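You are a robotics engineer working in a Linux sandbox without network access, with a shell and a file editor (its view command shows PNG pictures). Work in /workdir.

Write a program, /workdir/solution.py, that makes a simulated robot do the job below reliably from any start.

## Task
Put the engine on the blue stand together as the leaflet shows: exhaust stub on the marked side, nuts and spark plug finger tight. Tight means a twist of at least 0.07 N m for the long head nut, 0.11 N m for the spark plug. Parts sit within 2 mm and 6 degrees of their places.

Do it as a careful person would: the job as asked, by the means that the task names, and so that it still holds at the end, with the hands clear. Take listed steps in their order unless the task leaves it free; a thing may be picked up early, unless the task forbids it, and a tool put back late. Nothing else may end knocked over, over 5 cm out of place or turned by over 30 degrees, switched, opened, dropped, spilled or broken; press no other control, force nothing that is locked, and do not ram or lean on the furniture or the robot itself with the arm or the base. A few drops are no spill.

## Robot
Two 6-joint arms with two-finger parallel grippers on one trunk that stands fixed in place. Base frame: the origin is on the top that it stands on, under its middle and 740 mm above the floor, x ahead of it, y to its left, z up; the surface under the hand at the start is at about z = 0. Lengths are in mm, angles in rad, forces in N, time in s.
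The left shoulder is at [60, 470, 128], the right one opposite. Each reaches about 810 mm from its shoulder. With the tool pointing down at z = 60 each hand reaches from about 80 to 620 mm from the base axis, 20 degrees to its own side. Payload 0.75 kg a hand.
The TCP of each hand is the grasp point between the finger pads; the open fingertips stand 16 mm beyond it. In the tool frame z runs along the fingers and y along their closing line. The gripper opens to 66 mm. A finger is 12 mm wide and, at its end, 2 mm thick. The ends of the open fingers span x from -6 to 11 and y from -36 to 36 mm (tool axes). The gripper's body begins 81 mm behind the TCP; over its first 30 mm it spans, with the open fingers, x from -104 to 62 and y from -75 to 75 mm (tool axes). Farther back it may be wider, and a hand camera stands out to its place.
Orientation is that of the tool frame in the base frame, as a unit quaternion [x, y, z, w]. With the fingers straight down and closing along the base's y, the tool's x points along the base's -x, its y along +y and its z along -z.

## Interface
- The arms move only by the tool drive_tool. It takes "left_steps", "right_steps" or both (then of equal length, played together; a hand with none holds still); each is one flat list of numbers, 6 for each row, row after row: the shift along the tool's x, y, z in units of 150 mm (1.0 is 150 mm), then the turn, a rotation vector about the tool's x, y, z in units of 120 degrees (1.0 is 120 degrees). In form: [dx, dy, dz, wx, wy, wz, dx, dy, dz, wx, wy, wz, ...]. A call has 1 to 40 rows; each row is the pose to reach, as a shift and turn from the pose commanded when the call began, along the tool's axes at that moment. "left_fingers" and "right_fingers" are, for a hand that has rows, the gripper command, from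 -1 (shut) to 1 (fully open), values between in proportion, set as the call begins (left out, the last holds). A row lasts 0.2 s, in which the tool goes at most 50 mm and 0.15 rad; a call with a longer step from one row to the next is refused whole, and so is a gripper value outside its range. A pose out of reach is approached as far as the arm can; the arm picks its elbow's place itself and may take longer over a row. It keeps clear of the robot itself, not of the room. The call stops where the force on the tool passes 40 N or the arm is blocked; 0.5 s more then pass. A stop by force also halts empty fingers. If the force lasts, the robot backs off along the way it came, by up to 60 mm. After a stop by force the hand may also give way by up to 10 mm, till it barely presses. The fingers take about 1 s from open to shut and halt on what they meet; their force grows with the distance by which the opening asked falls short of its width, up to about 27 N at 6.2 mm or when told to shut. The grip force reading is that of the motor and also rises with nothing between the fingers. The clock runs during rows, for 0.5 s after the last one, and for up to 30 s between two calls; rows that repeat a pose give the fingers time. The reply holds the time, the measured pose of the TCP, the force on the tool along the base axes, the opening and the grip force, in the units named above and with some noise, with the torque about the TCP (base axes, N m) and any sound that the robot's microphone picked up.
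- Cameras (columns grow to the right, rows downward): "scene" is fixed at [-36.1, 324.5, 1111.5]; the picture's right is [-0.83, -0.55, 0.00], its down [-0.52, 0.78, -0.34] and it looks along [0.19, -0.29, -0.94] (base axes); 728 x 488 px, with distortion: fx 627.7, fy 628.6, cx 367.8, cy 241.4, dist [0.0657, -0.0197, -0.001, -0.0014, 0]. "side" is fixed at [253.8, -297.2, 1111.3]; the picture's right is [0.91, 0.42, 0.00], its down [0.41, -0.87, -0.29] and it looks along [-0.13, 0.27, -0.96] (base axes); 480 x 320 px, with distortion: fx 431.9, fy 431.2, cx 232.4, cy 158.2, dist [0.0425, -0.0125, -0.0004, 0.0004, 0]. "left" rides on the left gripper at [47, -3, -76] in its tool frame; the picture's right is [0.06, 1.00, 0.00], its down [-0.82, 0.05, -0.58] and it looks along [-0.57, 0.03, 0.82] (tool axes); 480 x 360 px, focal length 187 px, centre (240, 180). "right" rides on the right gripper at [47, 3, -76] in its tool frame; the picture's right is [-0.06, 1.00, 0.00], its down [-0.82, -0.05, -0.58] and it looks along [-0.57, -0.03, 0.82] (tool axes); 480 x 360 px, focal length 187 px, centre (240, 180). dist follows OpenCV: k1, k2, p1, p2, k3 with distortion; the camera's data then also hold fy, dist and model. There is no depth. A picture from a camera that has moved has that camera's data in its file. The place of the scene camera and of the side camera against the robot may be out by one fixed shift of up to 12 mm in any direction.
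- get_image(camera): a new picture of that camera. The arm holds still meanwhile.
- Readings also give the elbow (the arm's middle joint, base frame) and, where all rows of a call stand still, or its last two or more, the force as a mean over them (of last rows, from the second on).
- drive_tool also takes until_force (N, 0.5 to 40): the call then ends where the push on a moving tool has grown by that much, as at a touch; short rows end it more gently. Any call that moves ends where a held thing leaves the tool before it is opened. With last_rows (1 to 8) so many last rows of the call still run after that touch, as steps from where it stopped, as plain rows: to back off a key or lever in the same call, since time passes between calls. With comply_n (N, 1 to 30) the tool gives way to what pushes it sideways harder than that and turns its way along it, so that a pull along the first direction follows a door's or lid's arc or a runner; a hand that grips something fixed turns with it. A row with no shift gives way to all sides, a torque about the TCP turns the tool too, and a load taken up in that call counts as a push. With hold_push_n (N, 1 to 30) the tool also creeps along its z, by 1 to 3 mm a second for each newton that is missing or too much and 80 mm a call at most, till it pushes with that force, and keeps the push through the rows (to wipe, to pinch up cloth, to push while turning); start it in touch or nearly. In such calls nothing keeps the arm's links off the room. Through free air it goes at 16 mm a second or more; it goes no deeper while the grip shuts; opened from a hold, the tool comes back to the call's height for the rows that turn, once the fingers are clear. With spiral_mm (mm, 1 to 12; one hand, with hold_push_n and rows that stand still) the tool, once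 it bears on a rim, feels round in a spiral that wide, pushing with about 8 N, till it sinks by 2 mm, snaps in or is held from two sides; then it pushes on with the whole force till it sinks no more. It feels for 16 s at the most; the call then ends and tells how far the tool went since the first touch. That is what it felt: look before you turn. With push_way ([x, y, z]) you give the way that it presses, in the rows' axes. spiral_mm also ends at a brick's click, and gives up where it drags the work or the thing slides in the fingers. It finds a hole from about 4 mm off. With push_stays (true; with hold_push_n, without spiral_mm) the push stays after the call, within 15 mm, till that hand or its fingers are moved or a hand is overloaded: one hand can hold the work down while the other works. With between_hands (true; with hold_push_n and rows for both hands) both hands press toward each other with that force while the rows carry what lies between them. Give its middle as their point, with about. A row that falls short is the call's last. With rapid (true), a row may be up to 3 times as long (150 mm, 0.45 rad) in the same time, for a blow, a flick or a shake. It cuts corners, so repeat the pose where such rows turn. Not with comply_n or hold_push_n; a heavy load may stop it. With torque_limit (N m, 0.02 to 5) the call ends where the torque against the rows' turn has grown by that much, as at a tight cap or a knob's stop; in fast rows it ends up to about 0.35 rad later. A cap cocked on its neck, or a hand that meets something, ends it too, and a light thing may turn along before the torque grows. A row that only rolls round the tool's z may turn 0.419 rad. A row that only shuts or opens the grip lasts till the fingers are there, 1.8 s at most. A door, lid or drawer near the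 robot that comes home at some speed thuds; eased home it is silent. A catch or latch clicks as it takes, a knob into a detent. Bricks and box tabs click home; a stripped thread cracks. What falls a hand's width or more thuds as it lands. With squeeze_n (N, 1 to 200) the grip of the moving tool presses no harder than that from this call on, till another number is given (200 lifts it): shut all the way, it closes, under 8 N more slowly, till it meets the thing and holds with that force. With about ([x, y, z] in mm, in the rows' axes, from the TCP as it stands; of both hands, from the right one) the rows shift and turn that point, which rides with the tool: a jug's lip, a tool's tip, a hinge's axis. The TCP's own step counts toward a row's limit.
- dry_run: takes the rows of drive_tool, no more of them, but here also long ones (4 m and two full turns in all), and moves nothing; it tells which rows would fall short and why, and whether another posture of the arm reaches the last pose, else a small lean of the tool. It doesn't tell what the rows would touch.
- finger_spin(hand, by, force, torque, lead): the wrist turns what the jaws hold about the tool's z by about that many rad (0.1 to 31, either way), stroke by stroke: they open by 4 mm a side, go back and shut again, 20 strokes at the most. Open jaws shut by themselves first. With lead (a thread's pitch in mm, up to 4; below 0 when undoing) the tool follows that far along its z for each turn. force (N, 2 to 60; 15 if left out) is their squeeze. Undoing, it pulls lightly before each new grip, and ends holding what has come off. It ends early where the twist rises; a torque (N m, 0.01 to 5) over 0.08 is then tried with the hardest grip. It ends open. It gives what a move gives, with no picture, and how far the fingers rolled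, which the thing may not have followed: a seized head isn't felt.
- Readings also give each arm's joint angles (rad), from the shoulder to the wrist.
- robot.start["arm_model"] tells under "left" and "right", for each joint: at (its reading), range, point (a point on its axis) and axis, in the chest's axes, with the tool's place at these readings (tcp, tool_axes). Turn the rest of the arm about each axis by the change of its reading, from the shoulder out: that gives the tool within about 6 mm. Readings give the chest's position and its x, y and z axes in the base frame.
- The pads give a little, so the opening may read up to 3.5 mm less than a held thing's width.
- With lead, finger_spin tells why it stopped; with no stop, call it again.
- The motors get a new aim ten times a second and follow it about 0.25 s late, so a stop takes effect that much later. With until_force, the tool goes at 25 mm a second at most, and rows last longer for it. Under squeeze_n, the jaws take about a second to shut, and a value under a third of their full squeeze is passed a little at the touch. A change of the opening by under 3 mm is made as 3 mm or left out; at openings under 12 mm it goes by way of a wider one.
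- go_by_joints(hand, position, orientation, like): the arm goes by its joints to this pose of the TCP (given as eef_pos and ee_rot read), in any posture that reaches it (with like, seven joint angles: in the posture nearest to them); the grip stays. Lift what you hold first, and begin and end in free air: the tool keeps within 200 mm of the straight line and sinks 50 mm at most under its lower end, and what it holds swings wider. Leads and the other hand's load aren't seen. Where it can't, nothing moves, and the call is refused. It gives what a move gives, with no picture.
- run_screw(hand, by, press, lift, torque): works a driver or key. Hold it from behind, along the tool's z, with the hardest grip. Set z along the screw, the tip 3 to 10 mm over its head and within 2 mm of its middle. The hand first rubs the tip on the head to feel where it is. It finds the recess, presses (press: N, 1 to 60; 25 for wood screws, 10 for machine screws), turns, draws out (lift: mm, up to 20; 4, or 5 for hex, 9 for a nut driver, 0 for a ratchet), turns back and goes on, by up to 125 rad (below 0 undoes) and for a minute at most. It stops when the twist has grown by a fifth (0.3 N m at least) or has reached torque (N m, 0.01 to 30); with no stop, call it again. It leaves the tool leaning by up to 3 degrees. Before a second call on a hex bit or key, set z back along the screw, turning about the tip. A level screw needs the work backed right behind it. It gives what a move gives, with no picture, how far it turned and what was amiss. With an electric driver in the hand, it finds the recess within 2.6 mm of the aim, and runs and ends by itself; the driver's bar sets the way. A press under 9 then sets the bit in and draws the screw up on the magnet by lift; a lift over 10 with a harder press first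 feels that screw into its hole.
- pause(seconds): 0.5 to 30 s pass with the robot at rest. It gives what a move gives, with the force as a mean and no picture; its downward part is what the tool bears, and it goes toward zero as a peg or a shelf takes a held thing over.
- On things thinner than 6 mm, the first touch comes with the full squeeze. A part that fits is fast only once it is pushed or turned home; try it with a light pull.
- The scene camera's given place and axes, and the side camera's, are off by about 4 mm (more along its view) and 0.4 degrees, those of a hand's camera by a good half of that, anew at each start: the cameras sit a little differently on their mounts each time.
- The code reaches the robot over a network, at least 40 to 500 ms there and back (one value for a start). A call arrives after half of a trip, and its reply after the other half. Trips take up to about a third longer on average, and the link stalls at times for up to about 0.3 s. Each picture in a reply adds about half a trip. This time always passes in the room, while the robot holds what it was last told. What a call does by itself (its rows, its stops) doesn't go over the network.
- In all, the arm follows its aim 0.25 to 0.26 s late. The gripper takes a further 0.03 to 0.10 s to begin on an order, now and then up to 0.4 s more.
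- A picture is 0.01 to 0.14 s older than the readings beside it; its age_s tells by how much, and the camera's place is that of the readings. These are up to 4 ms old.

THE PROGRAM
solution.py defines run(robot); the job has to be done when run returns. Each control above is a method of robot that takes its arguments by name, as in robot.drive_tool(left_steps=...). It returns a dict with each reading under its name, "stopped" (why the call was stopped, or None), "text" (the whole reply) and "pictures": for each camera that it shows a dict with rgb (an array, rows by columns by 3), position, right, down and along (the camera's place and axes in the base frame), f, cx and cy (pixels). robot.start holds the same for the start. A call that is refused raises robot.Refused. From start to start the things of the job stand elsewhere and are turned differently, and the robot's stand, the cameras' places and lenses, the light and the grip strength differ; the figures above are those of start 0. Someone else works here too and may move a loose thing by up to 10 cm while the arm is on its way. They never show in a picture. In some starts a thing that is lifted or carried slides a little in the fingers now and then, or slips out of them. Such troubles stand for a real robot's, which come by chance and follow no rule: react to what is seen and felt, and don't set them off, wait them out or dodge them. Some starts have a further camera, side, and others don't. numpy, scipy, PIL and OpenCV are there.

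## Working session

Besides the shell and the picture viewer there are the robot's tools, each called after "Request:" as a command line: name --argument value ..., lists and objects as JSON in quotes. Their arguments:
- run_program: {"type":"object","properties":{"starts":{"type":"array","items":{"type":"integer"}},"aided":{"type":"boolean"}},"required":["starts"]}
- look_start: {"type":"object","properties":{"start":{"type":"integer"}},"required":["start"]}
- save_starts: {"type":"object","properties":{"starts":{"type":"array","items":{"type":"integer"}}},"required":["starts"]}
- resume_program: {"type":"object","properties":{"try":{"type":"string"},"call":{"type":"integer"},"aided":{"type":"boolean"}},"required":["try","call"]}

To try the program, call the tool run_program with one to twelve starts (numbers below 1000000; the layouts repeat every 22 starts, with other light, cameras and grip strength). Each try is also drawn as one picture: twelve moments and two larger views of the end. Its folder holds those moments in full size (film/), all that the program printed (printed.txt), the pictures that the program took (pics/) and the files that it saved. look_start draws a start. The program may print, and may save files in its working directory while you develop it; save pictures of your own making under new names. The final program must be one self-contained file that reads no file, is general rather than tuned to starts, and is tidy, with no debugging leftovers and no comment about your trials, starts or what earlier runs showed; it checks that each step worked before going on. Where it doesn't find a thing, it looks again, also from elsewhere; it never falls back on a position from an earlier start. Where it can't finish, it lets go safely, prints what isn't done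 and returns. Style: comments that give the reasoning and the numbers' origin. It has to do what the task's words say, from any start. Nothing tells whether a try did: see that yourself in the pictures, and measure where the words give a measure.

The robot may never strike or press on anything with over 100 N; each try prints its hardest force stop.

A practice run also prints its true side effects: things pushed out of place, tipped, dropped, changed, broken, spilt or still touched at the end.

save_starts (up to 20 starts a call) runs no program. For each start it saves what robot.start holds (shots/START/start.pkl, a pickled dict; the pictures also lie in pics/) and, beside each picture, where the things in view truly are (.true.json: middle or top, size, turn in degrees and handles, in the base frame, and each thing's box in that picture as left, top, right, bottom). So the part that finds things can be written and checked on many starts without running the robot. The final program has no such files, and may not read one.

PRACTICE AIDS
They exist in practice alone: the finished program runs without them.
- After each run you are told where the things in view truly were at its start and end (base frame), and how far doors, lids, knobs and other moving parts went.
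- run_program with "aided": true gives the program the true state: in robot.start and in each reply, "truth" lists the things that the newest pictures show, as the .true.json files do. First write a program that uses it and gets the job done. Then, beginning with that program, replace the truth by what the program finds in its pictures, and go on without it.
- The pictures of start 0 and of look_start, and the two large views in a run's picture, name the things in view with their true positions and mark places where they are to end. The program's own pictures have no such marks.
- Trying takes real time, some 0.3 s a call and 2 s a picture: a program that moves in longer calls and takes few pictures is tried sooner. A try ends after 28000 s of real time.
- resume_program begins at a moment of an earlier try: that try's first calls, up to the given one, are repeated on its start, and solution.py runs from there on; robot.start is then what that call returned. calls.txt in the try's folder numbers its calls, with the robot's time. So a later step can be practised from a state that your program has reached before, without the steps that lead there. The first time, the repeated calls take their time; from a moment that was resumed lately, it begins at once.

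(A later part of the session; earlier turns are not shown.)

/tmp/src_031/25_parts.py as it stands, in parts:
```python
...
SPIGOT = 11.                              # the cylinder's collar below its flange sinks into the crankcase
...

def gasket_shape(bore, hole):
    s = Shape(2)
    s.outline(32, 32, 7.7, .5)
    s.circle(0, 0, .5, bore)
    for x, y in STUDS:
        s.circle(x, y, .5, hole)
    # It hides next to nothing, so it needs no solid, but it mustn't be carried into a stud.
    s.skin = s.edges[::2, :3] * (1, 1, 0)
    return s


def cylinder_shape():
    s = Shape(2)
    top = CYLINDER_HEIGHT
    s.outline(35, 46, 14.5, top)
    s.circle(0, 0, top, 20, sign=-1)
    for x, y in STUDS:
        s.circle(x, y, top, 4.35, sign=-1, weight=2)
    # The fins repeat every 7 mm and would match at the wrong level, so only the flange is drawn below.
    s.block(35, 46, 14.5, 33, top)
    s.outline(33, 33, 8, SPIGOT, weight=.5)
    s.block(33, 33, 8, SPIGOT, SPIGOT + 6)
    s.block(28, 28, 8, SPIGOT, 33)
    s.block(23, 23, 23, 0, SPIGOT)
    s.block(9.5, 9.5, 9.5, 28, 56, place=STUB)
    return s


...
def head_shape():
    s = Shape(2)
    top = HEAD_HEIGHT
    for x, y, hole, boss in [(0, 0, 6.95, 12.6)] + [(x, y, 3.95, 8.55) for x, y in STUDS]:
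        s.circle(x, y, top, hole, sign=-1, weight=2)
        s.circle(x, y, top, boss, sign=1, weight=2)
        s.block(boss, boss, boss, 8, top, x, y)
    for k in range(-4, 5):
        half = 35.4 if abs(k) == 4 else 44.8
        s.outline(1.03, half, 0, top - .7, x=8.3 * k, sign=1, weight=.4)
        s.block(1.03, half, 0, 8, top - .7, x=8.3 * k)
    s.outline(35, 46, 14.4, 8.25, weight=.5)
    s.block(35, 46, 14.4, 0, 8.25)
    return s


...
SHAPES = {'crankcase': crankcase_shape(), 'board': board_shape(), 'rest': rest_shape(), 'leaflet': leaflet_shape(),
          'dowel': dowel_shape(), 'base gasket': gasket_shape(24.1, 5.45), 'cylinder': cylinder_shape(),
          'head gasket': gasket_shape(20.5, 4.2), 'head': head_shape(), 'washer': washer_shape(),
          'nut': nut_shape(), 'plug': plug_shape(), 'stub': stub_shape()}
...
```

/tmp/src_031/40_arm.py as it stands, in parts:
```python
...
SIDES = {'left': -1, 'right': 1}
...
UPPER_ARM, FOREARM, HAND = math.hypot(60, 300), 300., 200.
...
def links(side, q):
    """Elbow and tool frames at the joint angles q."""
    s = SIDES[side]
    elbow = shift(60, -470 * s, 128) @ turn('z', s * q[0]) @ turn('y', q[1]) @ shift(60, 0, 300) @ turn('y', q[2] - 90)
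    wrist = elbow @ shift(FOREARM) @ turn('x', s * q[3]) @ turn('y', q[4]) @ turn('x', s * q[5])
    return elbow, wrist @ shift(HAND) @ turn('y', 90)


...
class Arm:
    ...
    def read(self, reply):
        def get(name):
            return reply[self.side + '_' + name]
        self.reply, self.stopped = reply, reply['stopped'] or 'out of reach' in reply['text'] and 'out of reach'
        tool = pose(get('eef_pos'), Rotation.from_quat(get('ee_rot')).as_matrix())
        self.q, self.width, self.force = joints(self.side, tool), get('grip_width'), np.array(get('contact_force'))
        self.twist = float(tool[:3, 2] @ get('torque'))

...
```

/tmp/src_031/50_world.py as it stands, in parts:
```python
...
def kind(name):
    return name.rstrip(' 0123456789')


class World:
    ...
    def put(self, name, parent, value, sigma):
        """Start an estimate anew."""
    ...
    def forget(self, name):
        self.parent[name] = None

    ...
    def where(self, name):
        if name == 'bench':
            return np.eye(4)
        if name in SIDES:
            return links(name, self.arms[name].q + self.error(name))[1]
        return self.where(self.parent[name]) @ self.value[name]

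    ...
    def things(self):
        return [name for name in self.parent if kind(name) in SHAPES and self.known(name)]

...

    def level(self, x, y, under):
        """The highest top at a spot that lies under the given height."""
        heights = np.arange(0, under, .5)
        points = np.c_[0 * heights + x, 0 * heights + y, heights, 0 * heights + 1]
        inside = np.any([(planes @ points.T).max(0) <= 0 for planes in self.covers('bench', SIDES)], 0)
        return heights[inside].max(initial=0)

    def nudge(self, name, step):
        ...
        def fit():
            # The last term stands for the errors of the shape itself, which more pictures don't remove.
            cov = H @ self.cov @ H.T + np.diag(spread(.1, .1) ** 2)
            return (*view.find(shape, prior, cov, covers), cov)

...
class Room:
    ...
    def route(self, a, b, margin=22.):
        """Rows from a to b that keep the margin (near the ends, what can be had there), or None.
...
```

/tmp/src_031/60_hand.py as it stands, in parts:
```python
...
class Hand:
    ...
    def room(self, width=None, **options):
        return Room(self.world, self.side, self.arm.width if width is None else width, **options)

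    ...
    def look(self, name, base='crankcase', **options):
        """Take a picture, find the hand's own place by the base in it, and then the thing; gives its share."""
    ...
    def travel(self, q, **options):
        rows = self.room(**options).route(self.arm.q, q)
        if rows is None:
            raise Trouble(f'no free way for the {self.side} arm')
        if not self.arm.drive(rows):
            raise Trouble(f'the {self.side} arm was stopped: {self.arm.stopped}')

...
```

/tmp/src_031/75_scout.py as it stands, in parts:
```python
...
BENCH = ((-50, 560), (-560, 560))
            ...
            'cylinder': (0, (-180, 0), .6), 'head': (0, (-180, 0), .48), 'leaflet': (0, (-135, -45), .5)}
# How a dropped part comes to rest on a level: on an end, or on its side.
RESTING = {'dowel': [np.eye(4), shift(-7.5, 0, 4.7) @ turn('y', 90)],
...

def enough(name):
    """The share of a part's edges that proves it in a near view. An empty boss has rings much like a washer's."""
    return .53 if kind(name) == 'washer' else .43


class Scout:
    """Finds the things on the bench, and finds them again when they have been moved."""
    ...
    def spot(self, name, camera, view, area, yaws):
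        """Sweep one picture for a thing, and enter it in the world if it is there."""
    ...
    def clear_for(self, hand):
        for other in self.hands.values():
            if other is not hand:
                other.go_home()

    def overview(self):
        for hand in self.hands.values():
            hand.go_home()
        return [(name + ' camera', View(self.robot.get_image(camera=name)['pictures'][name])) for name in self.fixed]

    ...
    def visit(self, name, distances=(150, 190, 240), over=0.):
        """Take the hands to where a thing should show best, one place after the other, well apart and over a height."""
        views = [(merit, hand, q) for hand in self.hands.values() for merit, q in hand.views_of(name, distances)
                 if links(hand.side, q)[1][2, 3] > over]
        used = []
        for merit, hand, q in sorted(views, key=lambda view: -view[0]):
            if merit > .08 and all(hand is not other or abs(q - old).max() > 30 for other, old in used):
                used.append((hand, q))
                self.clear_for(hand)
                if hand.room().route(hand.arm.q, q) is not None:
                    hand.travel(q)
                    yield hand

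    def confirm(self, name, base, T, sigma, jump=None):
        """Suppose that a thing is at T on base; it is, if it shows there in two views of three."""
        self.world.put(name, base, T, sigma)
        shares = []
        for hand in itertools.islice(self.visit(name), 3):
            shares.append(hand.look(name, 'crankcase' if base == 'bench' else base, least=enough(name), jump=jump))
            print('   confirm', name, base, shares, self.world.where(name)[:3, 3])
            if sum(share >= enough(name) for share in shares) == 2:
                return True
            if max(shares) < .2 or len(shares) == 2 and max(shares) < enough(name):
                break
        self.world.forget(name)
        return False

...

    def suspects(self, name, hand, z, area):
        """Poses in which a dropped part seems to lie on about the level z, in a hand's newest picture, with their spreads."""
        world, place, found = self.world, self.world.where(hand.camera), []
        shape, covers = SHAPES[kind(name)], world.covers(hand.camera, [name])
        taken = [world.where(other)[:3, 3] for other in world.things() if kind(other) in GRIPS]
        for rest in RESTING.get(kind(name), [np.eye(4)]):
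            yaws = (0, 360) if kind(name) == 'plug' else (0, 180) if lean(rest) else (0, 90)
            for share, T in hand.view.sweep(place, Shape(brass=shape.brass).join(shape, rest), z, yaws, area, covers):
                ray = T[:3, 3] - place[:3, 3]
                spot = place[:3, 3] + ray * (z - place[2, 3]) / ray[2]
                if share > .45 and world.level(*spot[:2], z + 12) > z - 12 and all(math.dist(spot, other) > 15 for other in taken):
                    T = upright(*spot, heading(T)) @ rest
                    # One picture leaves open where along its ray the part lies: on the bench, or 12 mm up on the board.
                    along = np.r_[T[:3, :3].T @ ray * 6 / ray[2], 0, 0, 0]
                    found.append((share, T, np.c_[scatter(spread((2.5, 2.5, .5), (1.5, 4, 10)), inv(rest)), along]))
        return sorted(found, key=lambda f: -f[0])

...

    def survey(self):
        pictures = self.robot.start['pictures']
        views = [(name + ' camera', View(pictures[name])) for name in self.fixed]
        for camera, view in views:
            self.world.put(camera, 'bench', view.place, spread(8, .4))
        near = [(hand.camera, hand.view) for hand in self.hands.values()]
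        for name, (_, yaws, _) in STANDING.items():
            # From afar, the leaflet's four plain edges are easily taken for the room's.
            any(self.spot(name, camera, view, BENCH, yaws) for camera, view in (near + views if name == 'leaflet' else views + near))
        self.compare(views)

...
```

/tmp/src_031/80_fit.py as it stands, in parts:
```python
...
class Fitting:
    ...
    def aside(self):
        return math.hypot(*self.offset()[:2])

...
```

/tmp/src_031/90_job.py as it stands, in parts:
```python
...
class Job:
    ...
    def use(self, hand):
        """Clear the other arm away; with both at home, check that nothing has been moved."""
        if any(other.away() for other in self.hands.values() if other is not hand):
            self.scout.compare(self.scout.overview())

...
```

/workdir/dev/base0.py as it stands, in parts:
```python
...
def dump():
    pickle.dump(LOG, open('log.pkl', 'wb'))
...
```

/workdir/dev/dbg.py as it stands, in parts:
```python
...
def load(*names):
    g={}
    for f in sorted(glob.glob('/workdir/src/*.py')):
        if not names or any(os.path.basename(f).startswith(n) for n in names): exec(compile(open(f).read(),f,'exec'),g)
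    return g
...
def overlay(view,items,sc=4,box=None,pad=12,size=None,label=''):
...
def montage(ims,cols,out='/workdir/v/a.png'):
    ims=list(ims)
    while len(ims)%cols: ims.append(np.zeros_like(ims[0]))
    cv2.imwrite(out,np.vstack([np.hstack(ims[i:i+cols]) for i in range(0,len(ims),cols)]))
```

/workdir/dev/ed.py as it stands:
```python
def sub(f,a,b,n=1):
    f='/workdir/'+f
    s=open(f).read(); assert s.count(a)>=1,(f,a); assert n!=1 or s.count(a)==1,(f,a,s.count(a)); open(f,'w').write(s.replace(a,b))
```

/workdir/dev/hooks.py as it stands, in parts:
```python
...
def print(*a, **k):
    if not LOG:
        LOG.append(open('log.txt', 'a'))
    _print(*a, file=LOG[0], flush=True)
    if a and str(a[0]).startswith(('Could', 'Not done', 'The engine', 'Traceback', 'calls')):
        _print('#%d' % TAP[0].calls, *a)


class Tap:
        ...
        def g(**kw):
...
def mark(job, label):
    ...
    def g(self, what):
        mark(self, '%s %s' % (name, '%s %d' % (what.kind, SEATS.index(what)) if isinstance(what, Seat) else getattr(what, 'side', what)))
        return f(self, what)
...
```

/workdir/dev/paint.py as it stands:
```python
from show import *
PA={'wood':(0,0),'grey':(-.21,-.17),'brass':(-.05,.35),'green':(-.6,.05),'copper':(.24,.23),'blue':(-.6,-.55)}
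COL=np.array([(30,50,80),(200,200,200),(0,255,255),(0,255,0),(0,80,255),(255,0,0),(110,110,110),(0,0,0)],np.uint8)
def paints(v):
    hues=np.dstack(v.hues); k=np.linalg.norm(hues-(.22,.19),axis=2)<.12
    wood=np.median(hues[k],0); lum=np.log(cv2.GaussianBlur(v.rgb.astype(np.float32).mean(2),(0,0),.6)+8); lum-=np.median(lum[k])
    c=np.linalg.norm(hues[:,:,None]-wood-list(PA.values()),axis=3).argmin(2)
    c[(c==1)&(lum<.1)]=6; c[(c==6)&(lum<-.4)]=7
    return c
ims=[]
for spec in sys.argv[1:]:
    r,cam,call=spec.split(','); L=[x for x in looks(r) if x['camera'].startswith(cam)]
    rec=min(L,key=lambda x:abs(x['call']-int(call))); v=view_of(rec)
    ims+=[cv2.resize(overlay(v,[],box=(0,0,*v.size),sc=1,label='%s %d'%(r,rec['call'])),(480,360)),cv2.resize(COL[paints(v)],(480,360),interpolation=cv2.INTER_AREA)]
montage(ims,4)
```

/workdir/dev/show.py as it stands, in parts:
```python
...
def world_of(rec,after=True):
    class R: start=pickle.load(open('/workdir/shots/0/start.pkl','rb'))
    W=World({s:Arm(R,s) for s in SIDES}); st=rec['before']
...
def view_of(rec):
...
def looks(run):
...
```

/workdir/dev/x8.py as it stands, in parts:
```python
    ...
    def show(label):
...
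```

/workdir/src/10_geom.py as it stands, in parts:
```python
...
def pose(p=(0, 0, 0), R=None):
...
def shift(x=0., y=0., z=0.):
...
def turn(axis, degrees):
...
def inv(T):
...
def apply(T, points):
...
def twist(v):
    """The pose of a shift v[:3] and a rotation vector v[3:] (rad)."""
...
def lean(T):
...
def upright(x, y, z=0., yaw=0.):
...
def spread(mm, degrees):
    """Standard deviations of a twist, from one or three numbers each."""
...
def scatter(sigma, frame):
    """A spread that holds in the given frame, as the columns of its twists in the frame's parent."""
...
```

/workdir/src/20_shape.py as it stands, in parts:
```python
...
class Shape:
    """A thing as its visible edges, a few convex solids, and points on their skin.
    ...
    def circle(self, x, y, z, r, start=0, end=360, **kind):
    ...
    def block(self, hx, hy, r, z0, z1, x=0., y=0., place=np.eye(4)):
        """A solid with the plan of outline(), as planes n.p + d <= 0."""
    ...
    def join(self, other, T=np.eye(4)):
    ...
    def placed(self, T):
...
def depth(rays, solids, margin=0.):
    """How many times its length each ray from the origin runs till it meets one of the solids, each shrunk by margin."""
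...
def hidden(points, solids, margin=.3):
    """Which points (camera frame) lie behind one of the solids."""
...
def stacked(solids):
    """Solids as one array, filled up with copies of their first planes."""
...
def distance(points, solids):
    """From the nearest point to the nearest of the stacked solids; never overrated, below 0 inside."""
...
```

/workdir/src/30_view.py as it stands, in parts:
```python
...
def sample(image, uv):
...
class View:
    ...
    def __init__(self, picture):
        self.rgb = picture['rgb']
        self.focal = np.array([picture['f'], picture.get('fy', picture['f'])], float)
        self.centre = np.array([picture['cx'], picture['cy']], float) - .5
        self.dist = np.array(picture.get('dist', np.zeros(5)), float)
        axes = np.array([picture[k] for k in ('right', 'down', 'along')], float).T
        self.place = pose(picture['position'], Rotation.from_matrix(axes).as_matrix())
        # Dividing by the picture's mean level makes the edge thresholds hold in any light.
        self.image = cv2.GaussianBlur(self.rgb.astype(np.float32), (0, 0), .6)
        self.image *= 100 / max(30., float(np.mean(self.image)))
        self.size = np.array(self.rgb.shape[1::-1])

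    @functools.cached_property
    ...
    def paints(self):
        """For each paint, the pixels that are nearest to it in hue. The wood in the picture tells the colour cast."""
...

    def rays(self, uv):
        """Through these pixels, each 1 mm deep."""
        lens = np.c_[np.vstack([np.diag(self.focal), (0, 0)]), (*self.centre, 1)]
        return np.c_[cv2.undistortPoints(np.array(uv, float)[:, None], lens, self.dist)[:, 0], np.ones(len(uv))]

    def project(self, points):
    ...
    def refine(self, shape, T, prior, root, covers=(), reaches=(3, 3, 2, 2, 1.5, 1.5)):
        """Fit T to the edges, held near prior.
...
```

```bash
cd /workdir/dev; cat > ../src/72_blots.py <<'E'


# ------------------------------------------------------------------ a dropped part in the pictures

PAINT = {'dowel': 'brass', 'nut': 'brass', 'base gasket': 'green', 'head gasket': 'copper',
         'cylinder': 'grey', 'head': 'grey', 'washer': 'grey', 'plug': 'grey'}
# The ways in which each part can come to rest on a level, upright first; gaskets and washers only lie flat.
LYING, FLIPPED = turn('y', 90), turn('y', 180)
RESTING = {'dowel': [np.eye(4), LYING], 'nut': [np.eye(4), LYING], 'plug': [LYING @ turn('z', 30)],
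           'cylinder': [np.eye(4), LYING, turn('y', -90), turn('x', -90), turn('x', 90), FLIPPED],
           'head': [np.eye(4), LYING, turn('x', 90), FLIPPED]}


@functools.lru_cache(maxsize=None)
def body(part):
    """Points all through a part, their middle, and the part's radius."""
    shape = SHAPES[part]
    points, low, high = shape.skin, shape.skin.min(0), shape.skin.max(0)
    if shape.solids:
        grid = np.array(list(itertools.product(*np.linspace(low, high, 10).T)))
        points = np.array([point for point in grid if distance([point], stacked(shape.solids)) < .4])
    return points, (low + high) / 2, float(np.linalg.norm(high - low) / 2)


class Blot:
    """A patch of a part's colour in one picture."""

    def __init__(self, view, place, covers, part, pixels, spot):
        self.view, self.back, self.covers, self.part, self.spot = view, inv(place), covers, part, spot
        self.pixels = pixels[::1 + len(pixels) // 120]
        self.eye, self.way = place[:3, 3], (spot - place[:3, 3]) / math.dist(spot, place[:3, 3])

    def passes(self, point):
        """How near the ray through the patch comes to a point."""
        return np.linalg.norm(np.cross(point - self.eye, self.way))

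    def shown(self, T):
        return self.view.shown(apply(self.back @ T, body(self.part)[0]), self.covers)

    def misses(self, T, shown):
        """In mm, for the part at T: from its shown points to its paint, and from the patch to its points."""
        points, _, radius = body(self.part)
        X = apply(self.back @ T, points)
        uv, mm = self.view.project(X), X[:, 2].mean() / self.view.focal[0]
        # The points lie about a tenth of the radius apart.
        return (sample(self.view.unpainted(PAINT[self.part]), uv[None])[0][shown] * mm,
                np.maximum(cKDTree(uv).query(self.pixels)[0] * mm - radius / 15, 0))


def fit_blots(blots, T, rounds):
    """Move a part from T till it covers the patches and no more; gives the pose and the share that agrees."""
    _, middle, radius = body(blots[0].part)
    steps, grain = spread(radius / 40, 1.5), 1 + radius / 30
    shown = [blot.shown(T) for blot in blots]

    def moved(step):
        return T @ shift(*middle) @ twist(step) @ shift(*-middle)

    def misses(step):
        return [miss for blot, some in zip(blots, shown) for miss in blot.misses(moved(step), some)]

    for _ in range(rounds):
        groups = misses(np.zeros(6))
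        miss = np.concatenate(groups)
        J = np.stack([np.concatenate(misses(step)) - miss for step in np.diag(steps)], 1)
        weight = np.concatenate([1 / len(group) / (1 + (group / (2 * grain)) ** 2) for group in groups if len(group)])
        # The damping keeps what the patches don't tell, such as a dowel's turn about its own axis.
        damping = np.eye(6) * 1e-3 * steps[0] ** 2 * len(groups)
        T = moved(-steps * np.linalg.solve(J.T @ (weight[:, None] * J) + damping, J.T @ (weight * miss)))
    return T, float(np.mean([np.exp(-(group / grain) ** 2).mean() if len(group) else .5 for group in misses(np.zeros(6))]))


def reckon(blots):
    """The pose that explains the patches best, with the share that agrees and the share of its edges that show."""
    part = blots[0].part
    _, middle, radius = body(part)
    # Where the rays cross, or, if they run too much alike, near where they land.
    across = [np.eye(3) - .998 * np.outer(blot.way, blot.way) for blot in blots]
    point = np.linalg.solve(sum(across), sum(A @ blot.spot for A, blot in zip(across, blots)))
    yaws = range(0, 360, 30) if part in RESTING else range(0, 90, 15)
    starts = [upright(*point, yaw) @ rest @ shift(*-middle) for rest in RESTING.get(part, [np.eye(4)]) for yaw in yaws]
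    fits = sorted((fit_blots(blots, T, 3) for T in starts), key=lambda fit: -fit[1])
    found = []
    for T, agreed in (fit_blots(blots, T, 7) for T, _ in fits[:20]):
        # Outlines alone can't tell a part's top from its underside.
        root = np.diag(1 / spread(2, 3))
        edges = [blot.view.refine(SHAPES[part], blot.back @ T, blot.back @ T, root, blot.covers)[1] for blot in blots]
        found.append((T, agreed, float(np.mean(edges))))
    return max(found, key=lambda f: 2 * f[1] + f[2])
E
cat > /tmp/e2.py <<'E'
from ed import sub
sub('src/30_view.py','''    def rays(self, uv):''','''    def unpainted(self, paint):
        """How many pixels each one lies from the nearest of that paint."""
        if paint not in self.far:
            self.far[paint] = cv2.distanceTransform((~self.paints[paint]).astype(np.uint8), cv2.DIST_L2, 3)
        return self.far[paint]

    def shown(self, points, covers):
        """Which points (camera frame) the picture should show."""
        uv = self.project(points)
        return (points[:, 2] > 15) & (uv > 0).all(1) & (uv < self.size - 1).all(1) & ~hidden(points, covers, -.5)

    def rays(self, uv):''')
sub('src/30_view.py','''        self.size = np.array(self.rgb.shape[1::-1])
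''','''        self.size, self.far = np.array(self.rgb.shape[1::-1]), {}
''')
sub('src/25_parts.py','''    s.skin = s.edges[::2, :3] * (1, 1, 0)
''','''    rim = s.edges[np.hypot(*s.edges[:, :2].T) > 31.9, :3][::2] * (1, 1, 0)
    rim = rim[np.maximum(abs(rim).max(1) - 31.9, np.hypot(*rim[:, :2].T) - 40.5) > 0]
    s.skin = np.linspace(rim, rim * bore / np.linalg.norm(rim, axis=1)[:, None], 3).reshape(-1, 3)
''')
sub('src/25_parts.py','''        s.circle(x, y, top, 4.35, sign=-1, weight=2)
''','''        s.circle(x, y, top, 4.35, sign=-1, weight=2)
        s.circle(x, y, SPIGOT, 4.35, sign=1)
    s.circle(0, 0, 0, 20, sign=1)
''')
sub('src/25_parts.py','''        s.circle(x, y, top, boss, sign=1, weight=2)
''','''        s.circle(x, y, top, boss, sign=1, weight=2)
        s.circle(x, y, 0, hole, sign=1, weight=2)
''')
sub('src/25_parts.py','''def gasket_shape(bore, hole):''','''def trim_shape():
    """What looks like brass on the crankcase: the flywheel and the yellow mark."""
    s = Shape()
    s.block(45, 45, 45, -70, -40, place=shift(0, 0, -60) @ turn('x', 90))
    s.block(1, 24, 0, -18, -6, x=-36)
    return s


def gasket_shape(bore, hole):''')
sub('src/50_world.py','''    def level(self, x, y, under):
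        """The highest top at a spot that lies under the given height."""
        heights = np.arange(0, under, .5)
        points = np.c_[0 * heights + x, 0 * heights + y, heights, 0 * heights + 1]
        inside = np.any([(planes @ points.T).max(0) <= 0 for planes in self.covers('bench', SIDES)], 0)
        return heights[inside].max(initial=0)
''','''    def height(self, name, points):
        """How far the lowest of some points lies over what is beneath it, the named thing aside."""
        solids, lows = self.covers('bench', [name, *SIDES]), []
        for x, y, z in points:
            # Start 4 mm up, since a point may be believed a little too deep.
            under = depth(np.array([(0, 0, -1.)]), [planes @ shift(x, y, z + 4) for planes in solids])[0]
            lows.append(min(z, under - 4))
        return min(lows)
''')
s=open('/workdir/src/75_scout.py').read()
a=s.index('# How a dropped part comes to rest'); b=s.index('\n\ndef enough')
s=s[:a]+s[b:]
a=s.index('    def suspects('); b=s.index('    def survey(')
s=s[:a]+'''    def blots(self, name, camera, view):
        """The patches of a part's colour, and of about its size, that no known thing accounts for."""
        world, part, place = self.world, kind(name), self.world.where(camera)
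        paint, radius, back = PAINT[part], body(part)[2], inv(place)
        # Below row 160, a hand's picture shows mostly the gripper.
        uv = np.argwhere(view.paints[paint][:160 if camera.split()[0] in SIDES else None])[:, ::-1]
        rays = view.rays(np.vstack([uv, (0, 0)]))[:-1]
        backs = [other for other in world.things() if kind(other) in ('board', 'rest')
                 or paint != 'grey' and other != 'leaflet' and PAINT.get(kind(other)) != paint]
        alike = world.covers(camera, [name, *backs]) + trim_shape().placed(back @ world.where('crankcase')) * (paint == 'brass')
        far = place[2, 3] / np.maximum(-rays @ place[2, :3], 1e-3)
        far = np.minimum(far, depth(rays, [planes for other in backs for planes in world.shape(other).placed(back @ world.where(other))]))
        spots = apply(place, rays * far[:, None])
        keep = ((spots[:, :2] > np.min(BENCH, 1)) & (spots[:, :2] < np.max(BENCH, 1))).all(1)
        keep[keep] = np.isinf(depth(rays[keep], alike, -4 if camera.split()[0] in SIDES else -9))
        uv, far, spots = uv[keep], far[keep], spots[keep]
        mask = np.zeros(view.size[::-1], np.uint8)
        mask[uv[:, 1], uv[:, 0]] = 1
        # Thin streaks are grain or fringes, unless the part itself is thin in the picture.
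        if radius > 20:
            mask = cv2.morphologyEx(mask, cv2.MORPH_OPEN, np.ones((2, 2)), anchor=(0, 0))
        labels = cv2.connectedComponents(cv2.dilate(mask, np.ones((3, 3))))[1][uv[:, 1], uv[:, 0]]
        covers = world.covers(camera, [name])
        return [Blot(view, place, covers, part, uv[labels == k], np.median(spots[labels == k], 0)) for k in set(labels) - {0}
                if .15 < ((far[labels == k] / view.focal[0] / radius) ** 2).sum() < 5]

    def inspect(self, name, spot):
        """Look at a spot from three sides; if the part lies there, enter it in the world."""
        world, blots = self.world, []
        _, middle, radius = body(kind(name))
        world.put(name, 'bench', upright(*spot) @ shift(*-middle[:2]), spread(1, 1))
        # The fingertips keep over the part however it lies.
        for hand in itertools.islice(self.visit(name, np.array((130, 170, 220)) + 1.5 * radius, spot[2] + 2 * radius + 30), 4):
            hand.look('crankcase')
            blot = min(self.blots(name, hand.camera, hand.view), key=lambda blot: blot.passes(spot), default=None)
            blots += [blot] if blot and blot.passes(spot) < radius + 20 else []
            if len(blots) in (0, 3):
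                break
        T, agreed, edges = reckon(blots) if blots else (None, 0, 0)
        print('   inspect', name, spot, len(blots), 'agreed %.2f edges %.2f' % (agreed, edges), T is not None and (apply(T, middle), lean(T)))
        if agreed < .7 or edges < .2:
            world.forget(name)
            return False
        # Pictures tell a height worst; a part that seems to be within 6 mm of a top lies on it.
        height = world.height(name, apply(T, SHAPES[kind(name)].skin))
        world.put(name, 'bench', shift(0, 0, -height * (height < 6)) @ T, scatter(spread((2, 2, .7), 3), inv(T) @ pose(apply(T, middle))))
        return True

    def outlooks(self, name, middle):
        """Views of the fixed cameras, then of the hands, in rings round a spot."""
        yield from self.overview()
        for radius, count in ((0, 1), (150, 5), (330, 8)):
            for way in np.arange(count) * 360 / count:
                x, y = np.clip(apply(upright(*middle, 0, way), (radius, 0, 0))[:2], np.min(BENCH, 1) + 50, np.max(BENCH, 1) - 80)
                self.world.put(name, 'bench', upright(x, y), spread(1, 1))
                hand = next(self.visit(name, (250, 300), 140), None)
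                self.world.forget(name)
                if hand:
                    hand.look('crankcase')
                    yield hand.camera, hand.view

    def hunt(self, name, middle):
        """Look for a dropped part by its colour, nearest first to where it fell."""
        tried = []
        for camera, view in self.outlooks(name, middle):
            for blot in sorted(self.blots(name, camera, view), key=lambda blot: math.dist(blot.spot[:2], middle))[:3]:
                print('   blot', name, camera, blot.spot)
                if all(math.dist(blot.spot, spot) > 20 for spot in tried):
                    tried.append(blot.spot)
                    if self.inspect(name, blot.spot):
                        return True
        return False

'''+s[b:]
open('/workdir/src/75_scout.py','w').write(s)
E
PYTHONPATH=. python3 /tmp/e2.py
cat > blot.py <<'E'
"""blot.py: offline test of Scout.blots / reckon on logged looks"""
from show import *
import time
CASES=[('31/209','washer 3',(179,-143,13),329,487),('31/209','plug 10',(137,-104,23),676,874),('31/207','base gasket',(96,237,18),101,202),('31/217','head gasket',(-6,107,9),377,489),
('31/216','base gasket',(146,55,1),96,130),('31/212','head gasket',(94,136,12),202,341),('31/201','base gasket',(91,168,17),96,130),('31/200','dowel 1',(174,-157,16),32,56),('31/202','dowel 0',(162,-201,4),32,58),('31/205','dowel 1',(37,-67,4),32,70),
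('31/209','dowel 1',(135,-153,16),32,58),('31/214','dowel 0',(340,-207,4),32,54),('31/218','dowel 0',(176,184,4),32,140),('31/205','cylinder',(168,200,35),288,330),('31/214','cylinder',(156,136,35),165,230),('31/207','head',(270,261,11),320,360),('31/216','head',(297,182,35),264,302),('31/203','cylinder',(170,336,49),211,260)]
for i,(run,name,p,a,b) in enumerate(CASES):
    if len(sys.argv)>1 and str(i) not in sys.argv[1:]: continue
    p=np.array(p,float); good=[]; false=[]; n=0; t0=time.time(); fx=[]
    L=[r for r in looks(run) if a<=r['call']<=b]; L=L[::1+len(L)//14]
    for rec in L:
        W=world_of(rec); W.forget(name); v=view_of(rec); c=rec['camera']; S=Scout.__new__(Scout); S.world=W
        B=S.blots(name,c,v); n+=1; X=apply(inv(W.where(c)),[p]); vis=v.shown(X,W.covers(c,[name]))[0] and (c.split()[0] not in SIDES or v.project(X)[0,1]<150)
        hit=[x for x in B if x.passes(p)<body(kind(name))[2]]
        fx.append('%s%d%s'%(c[0],X[0,2],'+' if hit else '-' if vis else ' '))
        if hit and c.split()[0] in SIDES: good.append((X[0,2],hit[0]))
        false+=[(rec['call'],*x.spot.round().astype(int).tolist()) for x in B if x not in hit]
    print(i,run,name,'%.1fs/view'%((time.time()-t0)/n),' '.join(fx),'\n    false',len(false),false[:7])
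    good.sort(key=lambda g:g[0]); use=[]
    for d,x in good:
        if all(math.dist(x.eye,y.eye)>50 for y in use) and len(use)<3: use.append(x)
    if use:
        t0=time.time(); T,ag,ed=reckon(use)
        print('    views',len(use),'miss',(apply(T,body(kind(name))[1])-p).round(1),'lean %.0f agreed %.2f edges %.2f  %.0fs'%(lean(T),ag,ed,time.time()-t0),flush=True)
        pickle.dump([overlay(x.view,[(SHAPES[kind(name)],x.back@T,x.covers)],size=160,label=i) for x in use],open('/tmp/blot%d.pkl'%i,'wb'))
E
(timeout 570 python3 blot.py 0 1 2 3 4 5 6 7 8 9 > /tmp/b1.txt 2>&1 &  timeout 570 python3 blot.py 10 11 12 13 14 15 16 17 > /tmp/b2.txt 2>&1; wait); cat /tmp/b1.txt /tmp/b2.txt
```

```text
0 31/209 washer 3 0.7s/view r134+ r148  r176- r200  r127  l311  r-7  r141+ r387  r126  r164- r-1  l12  r0  
    false 1 [(367, 91, -54, 0)]
    views 1 miss [ 1.  -0.9  4.5] lean 7 agreed 0.86 edges 0.89  0s
1 31/209 plug 10 0.4s/view r189+ r128+ r70  r-82  r-105  r137+ r177  r94+ r165+ r-12  r135+ r27  r131+ l85  
    false 0 []
    views 3 miss [-0.4 -0.1  3.1] lean 90 agreed 0.93 edges 0.43  2s
2 31/207 base gasket 0.1s/view l135+ l211  l185+ l194+ l16  l37  l94  l119  l140+ l11  l-4  
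    false 0 []
    views 3 miss [5.5 1.2 1.7] lean 8 agreed 0.97 edges 0.92  1s
3 31/217 head gasket 0.1s/view l144+ l231+ l278  l162+ l307  l84  r361  r406  l273  l162+ l306  l83  r366  
    false 0 []
    views 3 miss [1.2 0.8 0.9] lean 16 agreed 0.99 edges 0.85  1s
4 31/216 base gasket 0.1s/view l178  r285+ l359+ l263+ s1539+ s1019+ r257  r194  r183  r200  r179  r179  
    false 0 []
    views 2 miss [0.  1.8 0.4] lean 2 agreed 0.96 edges 0.94  1s
5 31/212 head gasket 0.2s/view l167  l175  l123+ l131+ l90+ l89+ l91+ l102+ l101+ l103+ l89+ l89+ l89+ 
    false 0 []
    views 3 miss [-9.3 -3.5 -3.3] lean 16 agreed 0.90 edges 0.59  1s
6 31/201 base gasket 0.1s/view l152+ l110+ l403  l322+ l383  l210+ l225+ l186+ l172+ l172+ l197+ l169  
    false 0 []
    views 3 miss [ 7.7  3.6 -2.8] lean 30 agreed 0.96 edges 0.68  1s
7 31/200 dowel 1 0.1s/view r83  r50  l343  r169+ r132+ r125+ 
    false 1 [(39, 21, 243, 14)]
    views 3 miss [2.1 1.8 2.6] lean 120 agreed 0.97 edges 0.47  4s
8 31/202 dowel 0 0.1s/view r49  r-18  l390+ r147+ r152+ r142+ r142+ 
    false 0 []
    views 3 miss [2.  0.7 2. ] lean 82 agreed 0.96 edges 0.53  4s
9 31/205 dowel 1 0.1s/view r246+ l231+ r223+ r210+ r137+ r142+ r178+ r139+ r142+ r177+ r189+ r138+ r175+ 
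    false 1 [(51, 55, 229, 16)]
    views 3 miss [-3.7 -1.   2.2] lean 98 agreed 0.89 edges 0.43  4s
10 31/209 dowel 1 0.1s/view r124+ r99  l335+ r173+ r129+ r128+ 
    false 0 []
    views 3 miss [-2.2 -1.2  0.4] lean 113 agreed 0.93 edges 0.50  5s
11 31/214 dowel 0 0.2s/view r-10  r36  l312+ r228+ r137+ r140+ 
    false 0 []
    views 3 miss [-2.2 -0.2  2. ] lean 80 agreed 0.98 edges 0.64  5s
12 31/218 dowel 0 0.1s/view l18  l128+ r394  l31  r264+ l116  l72  l-30  l16  r528  r395  l136+ 
    false 16 [(50, 61, 148, 21), (74, 93, 256, 19), (81, 96, 258, 12), (81, 178, 169, 0), (81, 41, 277, 12), (87, 94, 256, 12), (87, 93, 289, 12)]
    views 3 miss [-1.6 -6.7 -1.2] lean 89 agreed 0.97 edges 0.61  4s
13 31/205 cylinder 0.6s/view r273  r398+ 
    false 0 []
    views 1 miss [ -4.9  63.  -49.2] lean 89 agreed 0.97 edges 0.54  3s
14 31/214 cylinder 0.7s/view r138+ r163+ r443+ l390+ r242  r329+ r471  l387+ r240  r326+ 
    false 6 [(166, 47, 147, 12), (168, 46, 147, 12), (182, 357, 550, 0), (188, 189, 548, 0), (199, 351, 550, 0), (205, 186, 546, 0)]
    views 3 miss [ 7.3  6.7 23.1] lean 73 agreed 0.85 edges 0.30  8s
15 31/207 head 0.6s/view r300+ 
    false 0 []
    views 1 miss [  8.3  16.6 -17.5] lean 171 agreed 0.99 edges 0.58  2s
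16 31/216 head 0.3s/view r239+ 
    false 1 [(266, 183, 548, 0)]
    views 1 miss [ -8.1  22.7 -52. ] lean 111 agreed 0.98 edges 0.47  2s
Traceback (most recent call last):
  File "/workdir/dev/blot.py", line 18, in <module>
    print(i,run,name,'%.1fs/view'%((time.time()-t0)/n),' '.join(fx),'\n    false',len(false),false[:7])
                                   ~~~~~~~~~~~~~~~~^~
ZeroDivisionError: float division by zero
```

```bash
cd /workdir/dev; python3 paint.py 31/218,left,81 31/218,left,87 31/214,right,166 31/214,left,188; cp ../v/a.png /tmp/p.png; python3 - <<'E'
from dbg import *
ims=[]
for i in (0,1,5,6,7,9,14,16):
    a=pickle.load(open('/tmp/blot%d.pkl'%i,'rb')); ims+=[cv2.resize(x,(160,160)) for x in a]+[np.zeros((160,160,3),np.uint8)]*(3-len(a))
montage(ims,12); cv2.imwrite('/workdir/v/a.png',np.vstack([cv2.imread('/tmp/p.png'),cv2.imread('/workdir/v/a.png')]))
E
```

```text
(no output)
```

View /workdir/v/a.png

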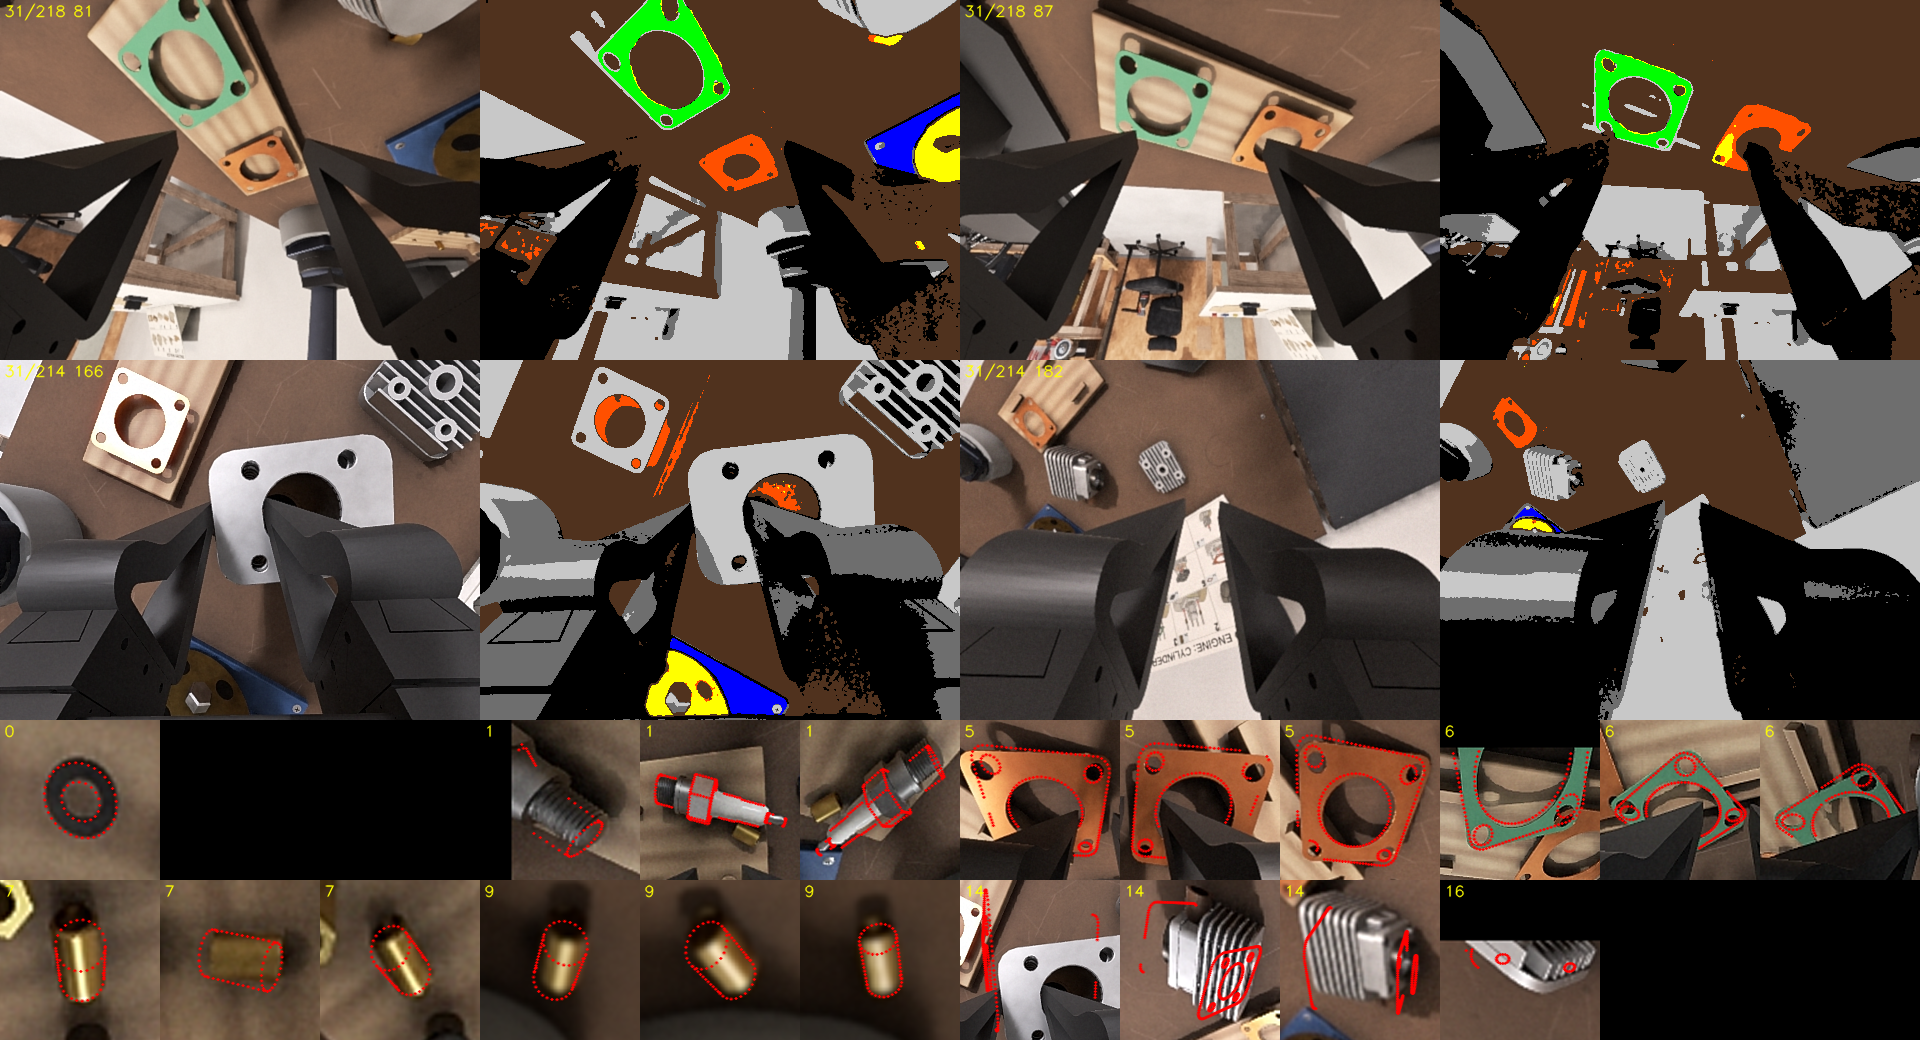

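```bash
cd /workdir/dev; cat > /tmp/e3.py <<'E'
from ed import sub
f='src/72_blots.py'
sub(f,'''    def __init__(self, view, place, covers, part, pixels, spot):
        self.view, self.back, self.covers, self.part, self.spot = view, inv(place), covers, part, spot
        self.pixels = pixels[::1 + len(pixels) // 120]
        self.eye, self.way = place[:3, 3], (spot - place[:3, 3]) / math.dist(spot, place[:3, 3])
''','''    def __init__(self, view, place, covers, part, pixels, spots):
        self.view, self.back, self.covers, self.part = view, inv(place), covers, part
        self.pixels, self.spot, self.eye = pixels[::1 + len(pixels) // 120], np.median(spots, 0), place[:3, 3]
        self.way = (self.spot - self.eye) / math.dist(self.spot, self.eye)
        # In squares of the part's radius: a whole part covers between 0.6 and 2.
        self.area = ((apply(self.back, spots)[:, 2] / view.focal[0] / body(part)[2]) ** 2).sum()
''')
sub(f,'''    _, middle, radius = body(blots[0].part)
    steps, grain = spread(radius / 40, 1.5), 1 + radius / 30
    shown = [blot.shown(T) for blot in blots]

    def moved(step):
        return T @ shift(*middle) @ twist(step) @ shift(*-middle)

    def misses(step):
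        return [miss for blot, some in zip(blots, shown) for miss in blot.misses(moved(step), some)]
''','''    points, middle, radius = body(blots[0].part)
    # A small part's patches are too coarse to tell a tilt.
    steps, grain = spread(radius / 40, (1.5, 1.5, 1.5) if radius > 20 else (0, 0, 1.5)), 1 + radius / 30
    shown, level = [blot.shown(T) for blot in blots], min(blot.spot[2] for blot in blots)

    def moved(step):
        return pose(apply(T, middle)) @ twist(step) @ pose(-apply(T, middle)) @ T

    def misses(step):
        """The last one draws the part onto what the rays land on."""
        return [*(miss for blot, some in zip(blots, shown) for miss in blot.misses(moved(step), some)),
                np.array([apply(moved(step), points)[:, 2].min() - level]) / 3]
''')
sub(f,"for group in misses(np.zeros(6))]))","for group in misses(np.zeros(6))[:-1]]))")
sub('src/25_parts.py','''def gasket_shape(bore, hole):''','''def card_shape():
    """A gasket as one solid."""
    s = Shape()
    s.block(32, 32, 8, 0, 1)
    return s


def gasket_shape(bore, hole):''')
f='src/75_scout.py'
sub(f,'''        far = place[2, 3] / np.maximum''','''        # A gasket's glints and fringes come in all colours.
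        for gasket in {'base gasket', 'head gasket'}.intersection(world.things()) - {name}:
            alike += card_shape().placed(back @ world.where(gasket))
        far = place[2, 3] / np.maximum''')
sub(f,"uv, far, spots = uv[keep], far[keep], spots[keep]","uv, spots = uv[keep], spots[keep]")
sub(f,'''        return [Blot(view, place, covers, part, uv[labels == k], np.median(spots[labels == k], 0)) for k in set(labels) - {0}
                if .15 < ((far[labels == k] / view.focal[0] / radius) ** 2).sum() < 5]
''','''        blots = [Blot(view, place, covers, part, uv[labels == k], spots[labels == k]) for k in set(labels) - {0}]
        return [blot for blot in blots if .15 < blot.area < 5 and abs(blot.spot[1]) < BENCH[1][1] - 40]
''')
sub(f,'''        for hand in itertools.islice(self.visit(name, np.array((130, 170, 220)) + 1.5 * radius, spot[2] + 2 * radius + 30), 4):
''','''        for count, hand in enumerate(self.visit(name, np.array((130, 170, 220)) + 1.5 * radius, spot[2] + 2 * radius + 30)):
''')
sub(f,'''            if len(blots) in (0, 3):
                break
''','''            # Glare can take the colour out of one view.
            if len(blots) == 3 or count > (3 if blots else 0):
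                break
''')
sub(f,'''key=lambda blot: math.dist(blot.spot[:2], middle))[:3]:''','''key=doubt)[:3]:''')
sub(f,'''        """Look for a dropped part by its colour, nearest first to where it fell."""
''','''        """Look for a dropped part by its colour; whole patches near where it fell go first."""
        def doubt(blot):
            return math.dist(blot.spot[:2], middle) - 400 * min(blot.area, .8)

''')
# views with a base line
sub(f,'''        used = []
        for merit, hand, q in sorted(views, key=lambda view: -view[0]):
            if merit > .08 and all(hand is not other or abs(q - old).max() > 30 for other, old in used):
                used.append((hand, q))
                self.clear_for(hand)
                if hand.room().route(hand.arm.q, q) is not None:
                    hand.travel(q)
                    yield hand
''','''        views, used = [view for view in views if view[0] > .08], []

        def wrist(hand, q):
            return apply(links(hand.side, q)[1], (0, 0, -HAND))

        def worth(view):
            """A view from elsewhere tells the depth."""
            return view[0] + min([.3] + [math.dist(wrist(*view[1:]), old) / 500 for old in used])

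        while views:
            _, hand, q = max(views, key=worth)
            views = [view for view in views if view[1] is not hand or abs(view[2] - q).max() > 30]
            self.clear_for(hand)
            if hand.room().route(hand.arm.q, q) is not None:
                used.append(wrist(hand, q))
                hand.travel(q)
                yield hand
''')
sub(f,'''            shares.append(hand.look(name, 'crankcase' if base == 'bench' else base, least=enough(name), jump=jump))
''','''            shares.append(hand.look(name, base, least=enough(name), jump=jump) * (self.coloured(name, hand) > .3))
''')
sub(f,'''    def confirm(self, name, base, T, sigma, jump=None):''','''    def coloured(self, name, hand):
        """How much of a part has its own colour in a hand's picture. An empty seat has edges much like the part's."""
        points = apply(inv(self.world.where(hand.camera)) @ self.world.where(name), body(kind(name))[0])
        points = points[hand.view.shown(points, self.world.covers(hand.camera, [name]))]
        return np.mean(sample(hand.view.unpainted(PAINT[kind(name)]), hand.view.project(points)[None]) < 1.5) if len(points) else 0

    def confirm(self, name, base, T, sigma, jump=None):''')
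E
PYTHONPATH=. python3 /tmp/e3.py; sed -i "s/(156,136,35),165,230/(156,136,35),170,230/; s/,('31\/203','cylinder',(170,336,49),211,260)//" blot.py
(timeout 570 python3 blot.py 0 1 2 3 4 5 6 7 8 9 > /tmp/b1.txt 2>&1 &  timeout 570 python3 blot.py 10 11 12 13 14 15 16  > /tmp/b2.txt 2>&1; wait); cat /tmp/b1.txt /tmp/b2.txt | cut -c1-170 | grep -v "false 0"
```

```text
0 31/209 washer 3 0.7s/view r134+ r148  r176- r200  r127  l311  r-7  r141+ r387  r126  r164- r-1  l12  r0  
    false 1 [(367, 91, -54, 0)]
    views 1 miss [-0.5 -0.1 -0.6] lean 0 agreed 0.87 edges 0.89  0s
1 31/209 plug 10 0.4s/view r189+ r128+ r70  r-82  r-105  r137+ r177  r94+ r165+ r-12  r135+ r27  r131+ l85  
    views 3 miss [-1.9  0.7 -1.3] lean 96 agreed 0.93 edges 0.43  2s
2 31/207 base gasket 0.1s/view l135+ l211  l185+ l194+ l16  l37  l94  l119  l140+ l11  l-4  
    views 3 miss [5.7 0.8 0.8] lean 9 agreed 0.95 edges 0.92  1s
3 31/217 head gasket 0.1s/view l144+ l231+ l278  l162+ l307  l84  r361  r406  l273  l162+ l306  l83  r366  
    views 3 miss [1.5 0.5 0.1] lean 16 agreed 0.98 edges 0.85  1s
4 31/216 base gasket 0.1s/view l178  r285+ l359+ l263+ s1539+ s1019+ r257  r194  r183  r200  r179  r179  
    views 2 miss [0.3 1.7 0.4] lean 2 agreed 0.96 edges 0.94  1s
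5 31/212 head gasket 0.3s/view l167  l175  l123+ l131+ l90+ l89+ l91+ l102+ l101+ l103+ l89+ l89+ l89+ 
    views 3 miss [-9.2 -3.4 -3.3] lean 12 agreed 0.91 edges 0.67  1s
6 31/201 base gasket 0.1s/view l152+ l110+ l403  l322+ l383  l210+ l225+ l186+ l172+ l172+ l197+ l169  
    views 3 miss [ 5.8  3.  -1.9] lean 9 agreed 0.96 edges 0.34  1s
7 31/200 dowel 1 0.1s/view r83  r50  l343  r169+ r132+ r125+ 
    views 3 miss [1.7 2.2 1.1] lean 90 agreed 0.95 edges 0.73  4s
8 31/202 dowel 0 0.1s/view r49  r-18  l390+ r147+ r152+ r142+ r142+ 
    views 3 miss [1.4 0.6 1. ] lean 90 agreed 0.96 edges 0.58  4s
9 31/205 dowel 1 0.1s/view r246+ l231+ r223+ r210+ r137+ r142+ r178+ r139+ r142+ r177+ r189+ r138+ r175+ 
    views 3 miss [-4.3  0.   1.1] lean 90 agreed 0.88 edges 0.44  4s
10 31/209 dowel 1 0.1s/view r124+ r99  l335+ r173+ r129+ r128+ 
    views 3 miss [-2.1 -1.1  0.3] lean 90 agreed 0.93 edges 0.58  5s
11 31/214 dowel 0 0.1s/view r-10  r36  l312+ r228+ r137+ r140+ 
    views 3 miss [-2.  -0.4  1.1] lean 90 agreed 0.98 edges 0.72  4s
12 31/218 dowel 0 0.1s/view l18  l128+ r394  l31  r264+ l116  l72  l-30  l16  r528  r395  l136+ 
    false 1 [(81, 178, 169, 0)]
    views 3 miss [-1.2 -6.1  0.3] lean 90 agreed 0.97 edges 0.62  5s
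13 31/205 cylinder 0.5s/view r273  r398+ 
    views 1 miss [ 3.9 12.9 14.3] lean 98 agreed 0.97 edges 0.36  3s
14 31/214 cylinder 0.6s/view r443+ l390+ r242  r329+ r471  l387+ r240  r326+ 
    views 3 miss [-6.  10.1  3.1] lean 87 agreed 0.98 edges 0.47  8s
15 31/207 head 0.5s/view r300+ 
    views 1 miss [10.9  1.8  1.6] lean 177 agreed 0.98 edges 0.57  3s
16 31/216 head 0.3s/view r239+ 
    views 1 miss [-19.1 -25.   14.4] lean 90 agreed 1.00 edges 0.61  2s
```

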